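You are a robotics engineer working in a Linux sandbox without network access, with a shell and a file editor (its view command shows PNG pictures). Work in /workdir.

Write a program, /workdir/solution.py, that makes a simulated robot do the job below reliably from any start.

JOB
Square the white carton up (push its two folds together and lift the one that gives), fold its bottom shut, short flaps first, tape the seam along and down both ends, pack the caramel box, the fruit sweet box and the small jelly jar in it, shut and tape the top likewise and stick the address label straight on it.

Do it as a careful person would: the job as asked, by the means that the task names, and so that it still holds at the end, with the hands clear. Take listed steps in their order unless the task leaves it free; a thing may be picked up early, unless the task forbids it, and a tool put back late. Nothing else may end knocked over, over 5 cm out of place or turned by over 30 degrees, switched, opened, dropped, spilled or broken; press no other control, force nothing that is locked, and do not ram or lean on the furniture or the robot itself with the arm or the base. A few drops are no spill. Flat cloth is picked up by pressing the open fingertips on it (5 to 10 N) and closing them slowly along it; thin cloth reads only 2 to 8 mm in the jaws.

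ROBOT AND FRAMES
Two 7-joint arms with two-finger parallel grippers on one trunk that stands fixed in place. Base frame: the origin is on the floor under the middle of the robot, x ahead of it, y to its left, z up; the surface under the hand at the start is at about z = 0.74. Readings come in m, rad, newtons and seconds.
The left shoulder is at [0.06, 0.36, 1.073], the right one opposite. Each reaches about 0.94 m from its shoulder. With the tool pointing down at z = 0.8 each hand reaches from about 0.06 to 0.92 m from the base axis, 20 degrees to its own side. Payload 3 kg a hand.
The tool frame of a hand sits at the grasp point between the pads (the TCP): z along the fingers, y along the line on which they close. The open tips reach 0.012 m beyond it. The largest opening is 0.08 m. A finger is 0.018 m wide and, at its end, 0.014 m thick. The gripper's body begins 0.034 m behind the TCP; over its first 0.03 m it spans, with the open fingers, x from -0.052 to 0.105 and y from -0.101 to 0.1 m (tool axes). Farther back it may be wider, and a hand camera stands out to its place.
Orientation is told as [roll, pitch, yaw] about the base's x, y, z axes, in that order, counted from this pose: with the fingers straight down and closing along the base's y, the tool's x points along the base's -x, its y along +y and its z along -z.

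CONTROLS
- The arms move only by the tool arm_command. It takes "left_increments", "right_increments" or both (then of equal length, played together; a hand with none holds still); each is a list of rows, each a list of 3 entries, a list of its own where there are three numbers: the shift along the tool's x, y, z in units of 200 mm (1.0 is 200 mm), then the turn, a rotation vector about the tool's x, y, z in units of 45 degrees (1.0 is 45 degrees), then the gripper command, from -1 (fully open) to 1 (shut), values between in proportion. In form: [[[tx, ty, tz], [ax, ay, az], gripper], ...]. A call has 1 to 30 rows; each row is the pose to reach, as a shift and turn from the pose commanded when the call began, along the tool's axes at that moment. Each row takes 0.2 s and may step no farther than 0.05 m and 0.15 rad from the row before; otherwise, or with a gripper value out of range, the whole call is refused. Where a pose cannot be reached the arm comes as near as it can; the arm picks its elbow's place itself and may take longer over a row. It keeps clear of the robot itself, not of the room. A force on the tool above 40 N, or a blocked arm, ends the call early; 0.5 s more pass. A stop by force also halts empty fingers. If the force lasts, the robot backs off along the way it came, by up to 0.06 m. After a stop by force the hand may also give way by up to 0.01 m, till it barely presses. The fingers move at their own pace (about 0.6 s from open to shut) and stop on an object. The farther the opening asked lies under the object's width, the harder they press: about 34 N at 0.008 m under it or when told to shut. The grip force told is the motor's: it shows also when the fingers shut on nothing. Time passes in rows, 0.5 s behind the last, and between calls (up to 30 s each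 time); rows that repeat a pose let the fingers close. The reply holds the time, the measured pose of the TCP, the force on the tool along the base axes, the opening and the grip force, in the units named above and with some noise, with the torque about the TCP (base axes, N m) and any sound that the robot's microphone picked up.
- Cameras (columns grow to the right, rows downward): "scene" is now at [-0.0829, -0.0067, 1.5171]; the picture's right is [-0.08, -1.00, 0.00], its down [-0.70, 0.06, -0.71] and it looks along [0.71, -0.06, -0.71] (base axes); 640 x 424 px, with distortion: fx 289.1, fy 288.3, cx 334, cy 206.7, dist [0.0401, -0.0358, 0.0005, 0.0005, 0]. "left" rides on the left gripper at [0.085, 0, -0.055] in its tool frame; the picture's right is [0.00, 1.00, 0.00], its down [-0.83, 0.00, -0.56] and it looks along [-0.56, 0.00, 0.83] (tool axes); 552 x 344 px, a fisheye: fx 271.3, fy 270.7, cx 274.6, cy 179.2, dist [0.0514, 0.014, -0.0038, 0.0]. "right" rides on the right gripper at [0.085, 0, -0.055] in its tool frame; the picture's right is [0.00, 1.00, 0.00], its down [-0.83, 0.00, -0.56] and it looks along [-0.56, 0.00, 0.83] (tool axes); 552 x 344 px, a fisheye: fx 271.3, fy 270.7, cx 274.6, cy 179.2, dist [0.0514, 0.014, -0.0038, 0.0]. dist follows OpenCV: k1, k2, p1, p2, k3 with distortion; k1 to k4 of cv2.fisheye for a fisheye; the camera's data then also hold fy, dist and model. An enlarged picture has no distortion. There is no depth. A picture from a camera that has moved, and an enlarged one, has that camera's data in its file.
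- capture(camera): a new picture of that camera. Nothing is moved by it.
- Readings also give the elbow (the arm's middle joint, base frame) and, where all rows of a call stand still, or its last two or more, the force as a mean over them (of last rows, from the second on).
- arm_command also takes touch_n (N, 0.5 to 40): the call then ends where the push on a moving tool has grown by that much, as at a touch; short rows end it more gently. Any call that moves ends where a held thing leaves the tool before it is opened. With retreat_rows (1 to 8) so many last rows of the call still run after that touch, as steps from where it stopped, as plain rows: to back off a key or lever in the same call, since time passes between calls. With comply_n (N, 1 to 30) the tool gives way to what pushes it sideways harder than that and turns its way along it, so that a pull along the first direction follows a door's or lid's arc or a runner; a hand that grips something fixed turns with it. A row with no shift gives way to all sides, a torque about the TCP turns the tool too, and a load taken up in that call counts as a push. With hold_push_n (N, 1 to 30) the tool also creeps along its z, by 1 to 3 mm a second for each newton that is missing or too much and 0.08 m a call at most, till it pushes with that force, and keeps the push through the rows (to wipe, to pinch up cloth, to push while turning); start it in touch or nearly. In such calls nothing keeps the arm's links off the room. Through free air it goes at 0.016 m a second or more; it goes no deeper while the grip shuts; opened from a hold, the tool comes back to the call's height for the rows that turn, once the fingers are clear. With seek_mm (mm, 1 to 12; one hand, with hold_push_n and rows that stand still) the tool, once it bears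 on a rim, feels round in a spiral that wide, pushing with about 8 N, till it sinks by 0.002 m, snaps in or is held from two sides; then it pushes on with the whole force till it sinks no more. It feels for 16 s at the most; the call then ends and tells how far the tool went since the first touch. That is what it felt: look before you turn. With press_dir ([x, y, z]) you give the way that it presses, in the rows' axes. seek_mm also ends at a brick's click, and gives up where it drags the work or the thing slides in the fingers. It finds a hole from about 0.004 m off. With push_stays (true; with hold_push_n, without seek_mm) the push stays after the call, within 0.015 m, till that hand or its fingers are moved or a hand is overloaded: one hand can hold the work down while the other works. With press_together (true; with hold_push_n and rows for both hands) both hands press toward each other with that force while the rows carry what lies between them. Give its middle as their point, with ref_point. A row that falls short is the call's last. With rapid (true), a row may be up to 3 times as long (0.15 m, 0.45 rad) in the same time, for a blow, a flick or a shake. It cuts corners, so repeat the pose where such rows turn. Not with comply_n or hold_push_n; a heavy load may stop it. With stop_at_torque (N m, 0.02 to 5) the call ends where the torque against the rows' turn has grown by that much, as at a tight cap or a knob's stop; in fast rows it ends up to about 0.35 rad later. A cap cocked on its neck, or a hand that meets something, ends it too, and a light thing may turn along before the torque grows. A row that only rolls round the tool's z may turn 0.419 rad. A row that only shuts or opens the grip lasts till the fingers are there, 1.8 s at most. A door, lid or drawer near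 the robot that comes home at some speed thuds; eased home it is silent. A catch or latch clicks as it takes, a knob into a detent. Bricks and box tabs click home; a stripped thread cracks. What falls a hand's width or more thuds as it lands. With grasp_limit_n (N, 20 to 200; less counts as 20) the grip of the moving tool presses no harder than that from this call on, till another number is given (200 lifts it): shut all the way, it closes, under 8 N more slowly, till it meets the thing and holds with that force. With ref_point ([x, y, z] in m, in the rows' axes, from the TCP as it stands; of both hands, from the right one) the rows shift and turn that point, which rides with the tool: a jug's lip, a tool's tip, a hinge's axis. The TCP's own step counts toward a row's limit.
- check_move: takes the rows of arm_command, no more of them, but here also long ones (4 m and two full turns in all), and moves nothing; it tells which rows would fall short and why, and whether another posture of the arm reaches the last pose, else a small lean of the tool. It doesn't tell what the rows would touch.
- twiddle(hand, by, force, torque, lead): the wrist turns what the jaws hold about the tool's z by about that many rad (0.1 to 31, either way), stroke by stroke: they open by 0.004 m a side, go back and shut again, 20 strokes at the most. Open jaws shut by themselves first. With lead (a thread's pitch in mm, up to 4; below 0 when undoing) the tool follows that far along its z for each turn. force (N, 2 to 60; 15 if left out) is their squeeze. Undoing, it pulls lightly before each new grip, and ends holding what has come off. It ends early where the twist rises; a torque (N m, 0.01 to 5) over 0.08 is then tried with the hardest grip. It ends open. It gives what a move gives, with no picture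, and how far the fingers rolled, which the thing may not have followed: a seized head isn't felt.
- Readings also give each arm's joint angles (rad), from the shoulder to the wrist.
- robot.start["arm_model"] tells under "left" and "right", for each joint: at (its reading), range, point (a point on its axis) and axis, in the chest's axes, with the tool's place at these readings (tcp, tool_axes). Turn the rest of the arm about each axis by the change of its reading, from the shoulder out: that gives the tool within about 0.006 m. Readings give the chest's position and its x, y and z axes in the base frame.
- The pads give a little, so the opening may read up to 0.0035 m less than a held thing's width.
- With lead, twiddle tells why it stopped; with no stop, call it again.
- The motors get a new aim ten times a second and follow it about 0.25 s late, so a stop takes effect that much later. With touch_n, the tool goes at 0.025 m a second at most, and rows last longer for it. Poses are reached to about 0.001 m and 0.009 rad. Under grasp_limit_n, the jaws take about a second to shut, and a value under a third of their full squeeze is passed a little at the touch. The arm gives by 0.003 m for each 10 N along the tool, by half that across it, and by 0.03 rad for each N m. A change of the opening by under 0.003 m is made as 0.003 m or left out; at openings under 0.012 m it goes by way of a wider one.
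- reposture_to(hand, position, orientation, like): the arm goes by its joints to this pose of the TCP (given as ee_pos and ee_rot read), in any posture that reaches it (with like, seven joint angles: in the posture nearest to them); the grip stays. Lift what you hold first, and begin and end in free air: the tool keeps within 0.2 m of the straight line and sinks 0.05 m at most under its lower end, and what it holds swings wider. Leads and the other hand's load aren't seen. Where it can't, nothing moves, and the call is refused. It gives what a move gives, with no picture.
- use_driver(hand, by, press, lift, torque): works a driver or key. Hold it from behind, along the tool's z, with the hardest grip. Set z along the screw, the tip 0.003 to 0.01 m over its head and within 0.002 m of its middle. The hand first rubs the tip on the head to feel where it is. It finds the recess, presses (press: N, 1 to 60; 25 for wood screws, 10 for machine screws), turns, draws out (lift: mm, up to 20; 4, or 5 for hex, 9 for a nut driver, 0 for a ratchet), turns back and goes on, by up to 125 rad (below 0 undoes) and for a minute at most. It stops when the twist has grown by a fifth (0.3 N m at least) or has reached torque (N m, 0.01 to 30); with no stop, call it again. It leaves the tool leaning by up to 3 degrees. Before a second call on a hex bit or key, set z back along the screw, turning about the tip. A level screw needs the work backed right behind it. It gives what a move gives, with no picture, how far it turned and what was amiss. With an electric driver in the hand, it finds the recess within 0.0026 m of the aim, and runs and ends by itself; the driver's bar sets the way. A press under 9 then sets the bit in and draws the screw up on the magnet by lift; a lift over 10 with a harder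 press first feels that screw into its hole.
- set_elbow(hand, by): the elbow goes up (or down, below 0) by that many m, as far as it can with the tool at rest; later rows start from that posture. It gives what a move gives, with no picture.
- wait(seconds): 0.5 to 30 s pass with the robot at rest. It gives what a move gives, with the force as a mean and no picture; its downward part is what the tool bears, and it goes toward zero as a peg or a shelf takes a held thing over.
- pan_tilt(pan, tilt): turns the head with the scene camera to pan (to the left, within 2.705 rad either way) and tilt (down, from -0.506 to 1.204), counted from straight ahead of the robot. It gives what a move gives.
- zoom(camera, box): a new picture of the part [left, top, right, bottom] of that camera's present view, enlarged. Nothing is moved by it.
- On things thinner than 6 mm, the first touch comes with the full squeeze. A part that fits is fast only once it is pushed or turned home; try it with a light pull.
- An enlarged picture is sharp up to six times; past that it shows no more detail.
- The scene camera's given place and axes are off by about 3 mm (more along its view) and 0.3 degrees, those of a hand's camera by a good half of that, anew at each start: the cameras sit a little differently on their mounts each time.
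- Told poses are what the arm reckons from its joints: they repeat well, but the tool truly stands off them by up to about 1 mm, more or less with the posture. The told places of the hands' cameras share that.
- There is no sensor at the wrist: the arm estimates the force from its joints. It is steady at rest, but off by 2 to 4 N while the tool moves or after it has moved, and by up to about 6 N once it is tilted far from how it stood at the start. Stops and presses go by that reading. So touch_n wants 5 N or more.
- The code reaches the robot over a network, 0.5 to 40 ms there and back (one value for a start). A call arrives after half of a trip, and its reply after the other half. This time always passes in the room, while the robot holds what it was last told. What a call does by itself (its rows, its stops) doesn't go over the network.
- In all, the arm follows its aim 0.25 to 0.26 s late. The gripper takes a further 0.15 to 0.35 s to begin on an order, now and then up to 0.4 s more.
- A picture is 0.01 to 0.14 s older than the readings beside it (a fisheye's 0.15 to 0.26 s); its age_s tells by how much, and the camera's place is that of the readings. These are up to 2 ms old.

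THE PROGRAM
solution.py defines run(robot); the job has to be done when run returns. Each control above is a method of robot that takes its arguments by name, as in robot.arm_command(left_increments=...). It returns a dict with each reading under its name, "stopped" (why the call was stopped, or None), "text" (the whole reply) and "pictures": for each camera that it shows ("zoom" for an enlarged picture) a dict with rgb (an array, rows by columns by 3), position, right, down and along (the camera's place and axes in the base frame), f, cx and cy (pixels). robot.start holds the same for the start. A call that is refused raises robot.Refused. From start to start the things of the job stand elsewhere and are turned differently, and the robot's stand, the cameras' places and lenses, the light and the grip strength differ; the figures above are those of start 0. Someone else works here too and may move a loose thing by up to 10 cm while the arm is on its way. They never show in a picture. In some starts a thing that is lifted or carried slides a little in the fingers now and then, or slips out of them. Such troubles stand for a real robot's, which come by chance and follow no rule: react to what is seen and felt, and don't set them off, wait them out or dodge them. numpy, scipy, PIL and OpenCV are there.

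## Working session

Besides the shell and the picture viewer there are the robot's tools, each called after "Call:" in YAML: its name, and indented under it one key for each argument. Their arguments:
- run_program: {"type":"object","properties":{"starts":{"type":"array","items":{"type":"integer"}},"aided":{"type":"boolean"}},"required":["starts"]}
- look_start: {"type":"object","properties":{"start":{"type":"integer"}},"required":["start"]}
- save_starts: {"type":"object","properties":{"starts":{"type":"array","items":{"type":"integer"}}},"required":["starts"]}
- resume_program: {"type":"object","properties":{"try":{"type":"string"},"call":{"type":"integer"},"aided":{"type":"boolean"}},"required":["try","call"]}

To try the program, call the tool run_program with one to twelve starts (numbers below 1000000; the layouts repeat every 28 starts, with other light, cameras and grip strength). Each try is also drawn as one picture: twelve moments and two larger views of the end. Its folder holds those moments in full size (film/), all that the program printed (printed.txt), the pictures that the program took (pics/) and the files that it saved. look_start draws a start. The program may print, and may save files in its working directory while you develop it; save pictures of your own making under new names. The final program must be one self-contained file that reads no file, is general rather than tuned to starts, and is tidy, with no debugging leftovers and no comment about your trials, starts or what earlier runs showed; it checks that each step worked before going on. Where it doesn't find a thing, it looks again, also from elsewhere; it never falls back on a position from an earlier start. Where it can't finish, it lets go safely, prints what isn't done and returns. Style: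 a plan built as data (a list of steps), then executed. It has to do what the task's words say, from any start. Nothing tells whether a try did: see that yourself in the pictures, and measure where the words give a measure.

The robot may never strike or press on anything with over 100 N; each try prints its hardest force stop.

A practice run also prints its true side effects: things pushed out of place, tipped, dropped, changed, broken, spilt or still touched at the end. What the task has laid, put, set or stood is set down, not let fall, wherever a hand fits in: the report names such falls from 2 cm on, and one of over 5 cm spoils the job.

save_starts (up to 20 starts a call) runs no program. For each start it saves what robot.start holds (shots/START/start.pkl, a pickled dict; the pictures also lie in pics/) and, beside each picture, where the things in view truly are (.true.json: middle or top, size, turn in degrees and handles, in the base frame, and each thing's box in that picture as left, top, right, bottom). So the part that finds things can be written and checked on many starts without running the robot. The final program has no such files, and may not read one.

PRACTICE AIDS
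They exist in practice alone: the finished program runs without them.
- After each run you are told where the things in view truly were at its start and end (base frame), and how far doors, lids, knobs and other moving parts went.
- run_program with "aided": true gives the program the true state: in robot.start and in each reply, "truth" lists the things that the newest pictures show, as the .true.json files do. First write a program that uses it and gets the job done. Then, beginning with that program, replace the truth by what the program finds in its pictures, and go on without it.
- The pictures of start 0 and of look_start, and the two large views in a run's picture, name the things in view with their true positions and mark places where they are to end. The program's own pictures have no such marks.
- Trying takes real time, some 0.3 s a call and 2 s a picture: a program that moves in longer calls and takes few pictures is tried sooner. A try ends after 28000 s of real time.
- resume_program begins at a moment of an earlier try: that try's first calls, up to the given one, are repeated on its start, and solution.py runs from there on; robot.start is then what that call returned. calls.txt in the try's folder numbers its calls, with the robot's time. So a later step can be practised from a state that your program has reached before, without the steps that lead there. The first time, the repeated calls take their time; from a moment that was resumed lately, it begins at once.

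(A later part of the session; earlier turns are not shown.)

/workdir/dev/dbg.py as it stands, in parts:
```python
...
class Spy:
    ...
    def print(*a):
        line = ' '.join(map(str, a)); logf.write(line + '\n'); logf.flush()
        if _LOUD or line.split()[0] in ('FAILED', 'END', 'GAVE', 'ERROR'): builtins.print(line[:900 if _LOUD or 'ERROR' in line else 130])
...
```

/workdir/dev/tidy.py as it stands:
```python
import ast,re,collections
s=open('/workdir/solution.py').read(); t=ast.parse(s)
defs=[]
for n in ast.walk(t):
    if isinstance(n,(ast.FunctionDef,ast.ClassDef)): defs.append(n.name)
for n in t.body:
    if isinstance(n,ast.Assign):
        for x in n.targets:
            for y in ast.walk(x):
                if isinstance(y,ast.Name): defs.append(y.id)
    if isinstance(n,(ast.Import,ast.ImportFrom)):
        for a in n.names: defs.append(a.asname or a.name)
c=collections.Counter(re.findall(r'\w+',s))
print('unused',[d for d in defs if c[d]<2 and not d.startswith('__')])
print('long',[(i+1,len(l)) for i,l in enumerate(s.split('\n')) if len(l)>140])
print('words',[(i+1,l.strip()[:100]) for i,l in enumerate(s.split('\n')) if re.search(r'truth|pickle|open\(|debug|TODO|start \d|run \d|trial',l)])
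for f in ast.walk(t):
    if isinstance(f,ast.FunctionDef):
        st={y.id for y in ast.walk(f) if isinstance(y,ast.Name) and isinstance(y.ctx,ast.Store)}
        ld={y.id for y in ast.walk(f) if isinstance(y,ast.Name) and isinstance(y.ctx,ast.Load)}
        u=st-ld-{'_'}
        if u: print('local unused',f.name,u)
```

View /workdir/view/m_116a.png

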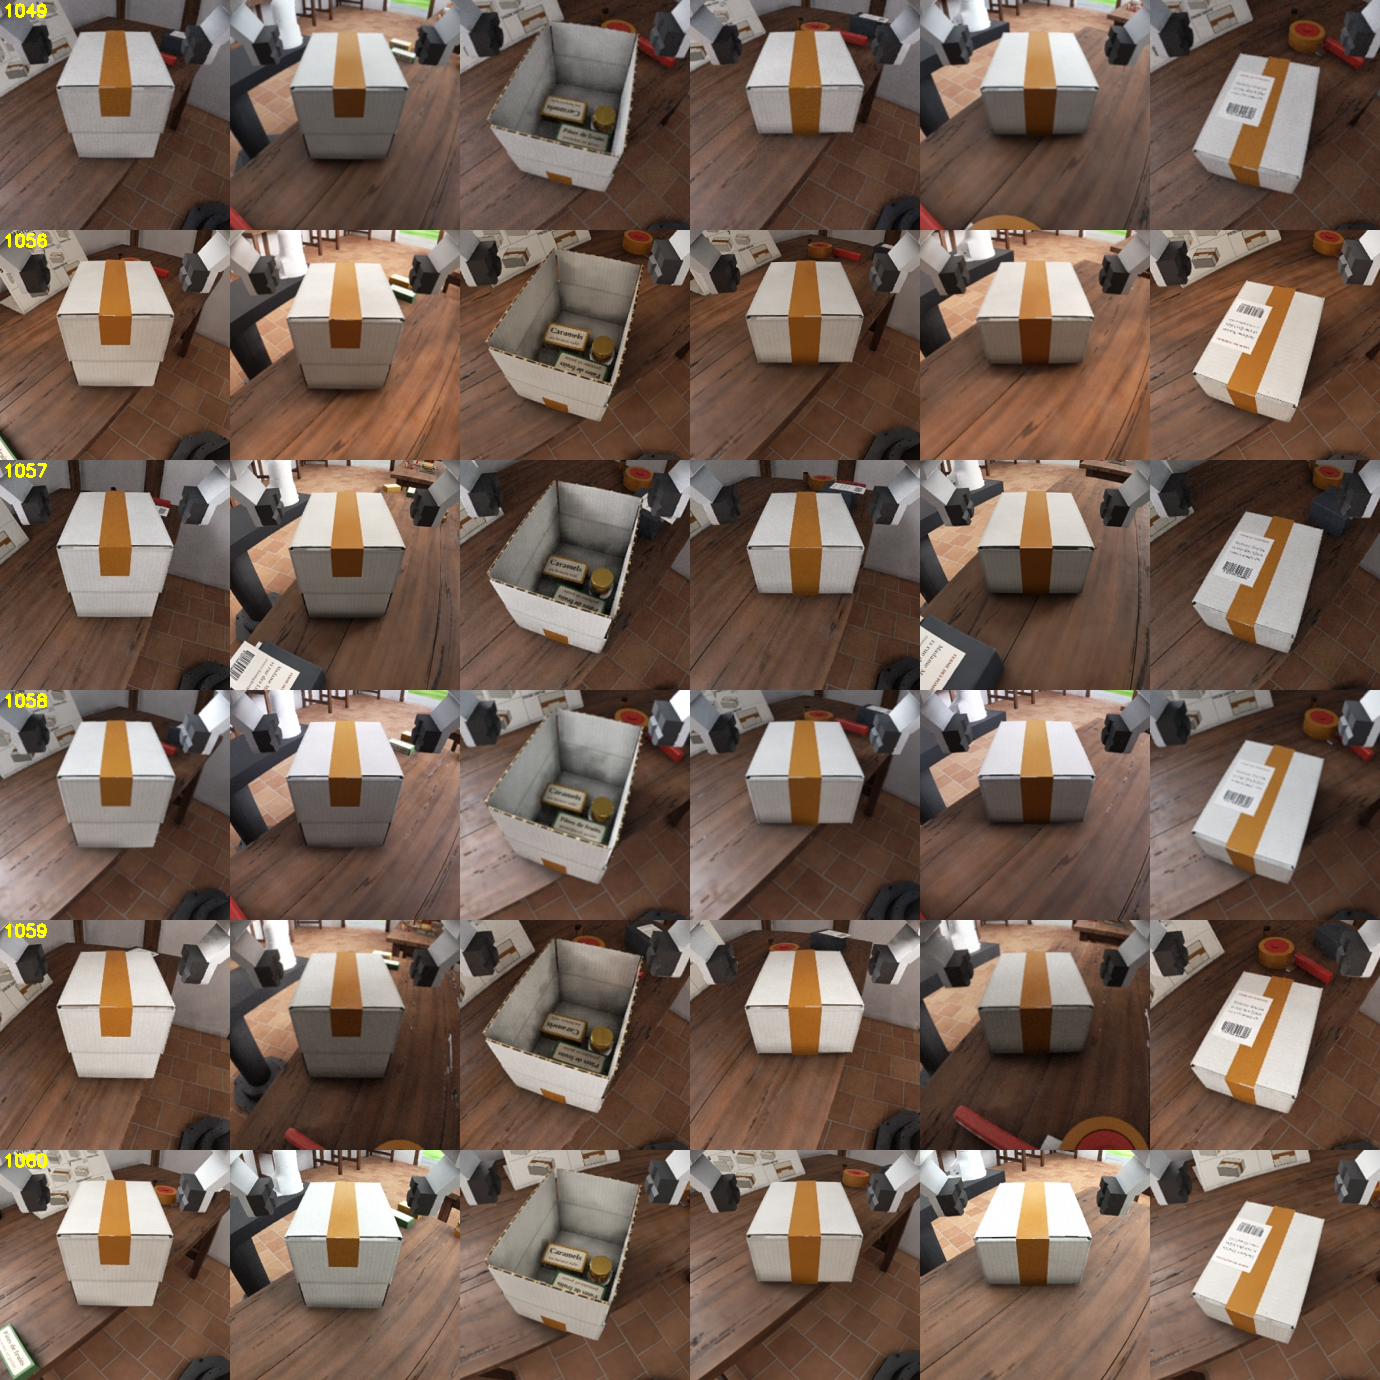

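View /workdir/view/m_116b.png

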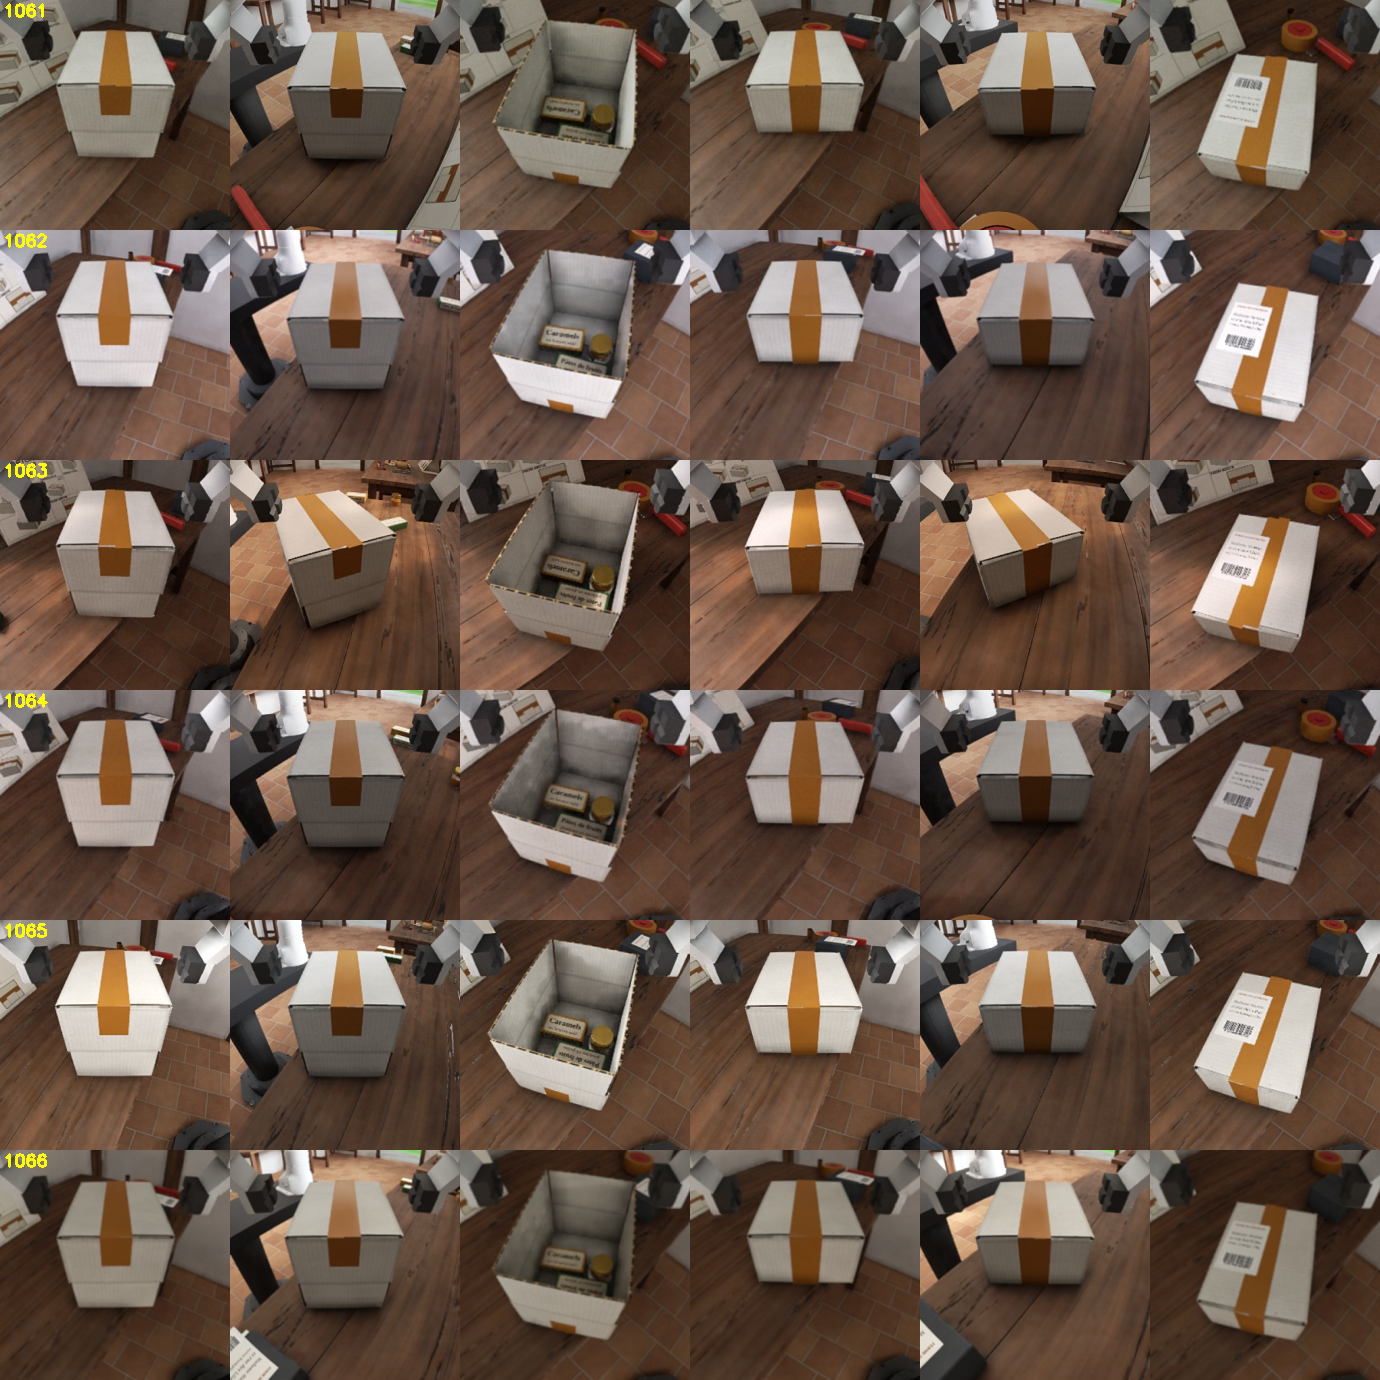

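```bash
cd /workdir && python3 dev/tidy.py; python3 -c "import ast;ast.parse(open('solution.py').read());print('parses')"; grep -nE "open\(|imread|pickle|truth|imwrite|np\.load|np\.save" solution.py; grep -nE "^(import|from) " solution.py; for s in 1049 1056 1057 1058 1059 1060 1061 1062 1063 1064 1065 1066; do echo "== $s"; cat runs/116_start$s/printed.txt; done; ls runs/116_start1057; tail -75 solution.py
```

```text
unused []
long []
words [(1661, "trial = rig.imagine(['tape gun'] if load else [], load, carton=carton.blocks())"), (1662, "pairs = trial.pairs(paths, ['carton'])"), (1667, 'needed.append(swept(trial, left=pairs[0].left, right=pairs[0].right))')]
parses
6:from collections import namedtuple
7:from contextlib import suppress
8:from copy import copy
9:from functools import partial
10:from itertools import islice, product
11:from operator import itemgetter
13:import cv2
14:import numpy as np
15:from scipy import ndimage
16:from scipy.optimize import least_squares
17:from scipy.spatial.transform import Rotation
== 1049
The parcel is packed, taped and labelled.
== 1056
The parcel is packed, taped and labelled.
== 1057
The parcel is packed, taped and labelled.
== 1058
The parcel is packed, taped and labelled.
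== 1059
The parcel is packed, taped and labelled.
== 1060
The parcel is packed, taped and labelled.
== 1061
The parcel is packed, taped and labelled.
== 1062
Attempt 1 to fold the long top flaps failed: the long flaps catch on the short ones.
The parcel is packed, taped and labelled.
== 1063
The parcel is packed, taped and labelled.
== 1064
The parcel is packed, taped and labelled.
== 1065
The parcel is packed, taped and labelled.
== 1066
The parcel is packed, taped and labelled.
calls.txt
film
film.png
pics
printed.txt
solution.py
def check_label(job):
    """Looks for the label's long edge and both its corners where it lies on the tape."""
    views, top = job.sight(), job.carton.pose
    outline = Outline(edges([(-0.057, -0.022, 0), (-0.057, -0.038, 0), (0.057, -0.038, 0), (0.057, -0.022, 0)], white_edge, 0.005, False))
    fits = (fit([view], lambda x, y, yaw: outline.moved(top @ Pose((x, y, 0), turn(Z, yaw))),
                (along, LABEL_ASIDE - 0.002, 0), vec(0.01, 0.01, 5), 0.014) for along in (0, 0.015, -0.015) for view in views)
    if not any(share > 0.85 and abs(askew) < 6 for (_, _, askew), share in fits):
        raise Failed('the label does not lie straight on the top')


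def stand_clear(job):
    job.rig.park(*HANDS)


# ---------------------------------------------------------------- the plan
# Each step: what it is, how it is done, and how many steps to go back if it fails.

Step = namedtuple('Step', 'what action back arguments', defaults=(0, ()))
PLAN = [
    Step('look the table over', survey),
    Step('choose where to work', plan_places, 1),
    Step('set the goods aside', clear_goods),
    Step('set the tape gun aside', park_gun),
    Step('slide the flat carton between the hands', slide_carton),
    Step('open the carton', open_carton, 1),
    Step('square the carton', square_carton, 2),
    Step('stand the carton bottom up', stand_carton_up, 1),
    Step('fold the short bottom flaps', fold_short_flaps),
    Step('fold the long bottom flaps', fold_long_flaps, 1),
    Step('take the tape gun', take_gun),
    Step('tape the bottom', tape_seam, 1),
    Step('put the tape gun down', put_gun),
    Step('check the bottom tape', check_tape, 3),
    Step('turn the carton upright', flip_carton),
    Step('check that it stands upright', check_upright, 1),
    Step('pack the caramel box', pack, 0, [CARAMEL]),
    Step('pack the fruit sweet box', pack, 0, [FRUIT]),
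    Step('pack the jelly jar', pack, 0, [JAR]),
    Step('fold the short top flaps', fold_short_flaps),
    Step('fold the long top flaps', fold_long_flaps, 1),
    Step('take the tape gun again', take_gun),
    Step('tape the top', tape_seam, 1),
    Step('put the tape gun down again', put_gun),
    Step('check the top tape', check_tape, 3),
    Step('take the label', take_label),
    Step('stick the label on', stick_label),
    Step('press the label down', press_label),
    Step('check the label', check_label, 3),
    Step('slide the parcel aside', shift_parcel),
    Step('fetch the tape gun', fetch_gun, 1),
    Step('slide the tape gun back', return_gun),
    Step('take the hands away', stand_clear),
]
LABELLING, TIDYING = map([step.action for step in PLAN].index, (take_label, shift_parcel))
TRIES = 4


def run(robot):
    job, at, failures, undone = Job(robot), 0, [0] * len(PLAN), []
    while at < len(PLAN):
        step, job.tries = PLAN[at], max(failures[at:])
        try:
            step.action(job, *step.arguments)
            at += 1
        except (Failed, robot.Refused) as why:
            failures[at] += 1
            print('Attempt %d to %s failed: %s.' % (failures[at], step.what, why))
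            job.back_off()
            if failures[at] < TRIES:
                at -= step.back
            else:
                job.give_up()
                onward = TIDYING if LABELLING <= at < TIDYING else len(PLAN)
                undone, at = undone + PLAN[at:onward], onward
    print('Not done: %s.' % '; '.join(step.what for step in undone) if undone else 'The parcel is packed, taped and labelled.')
```

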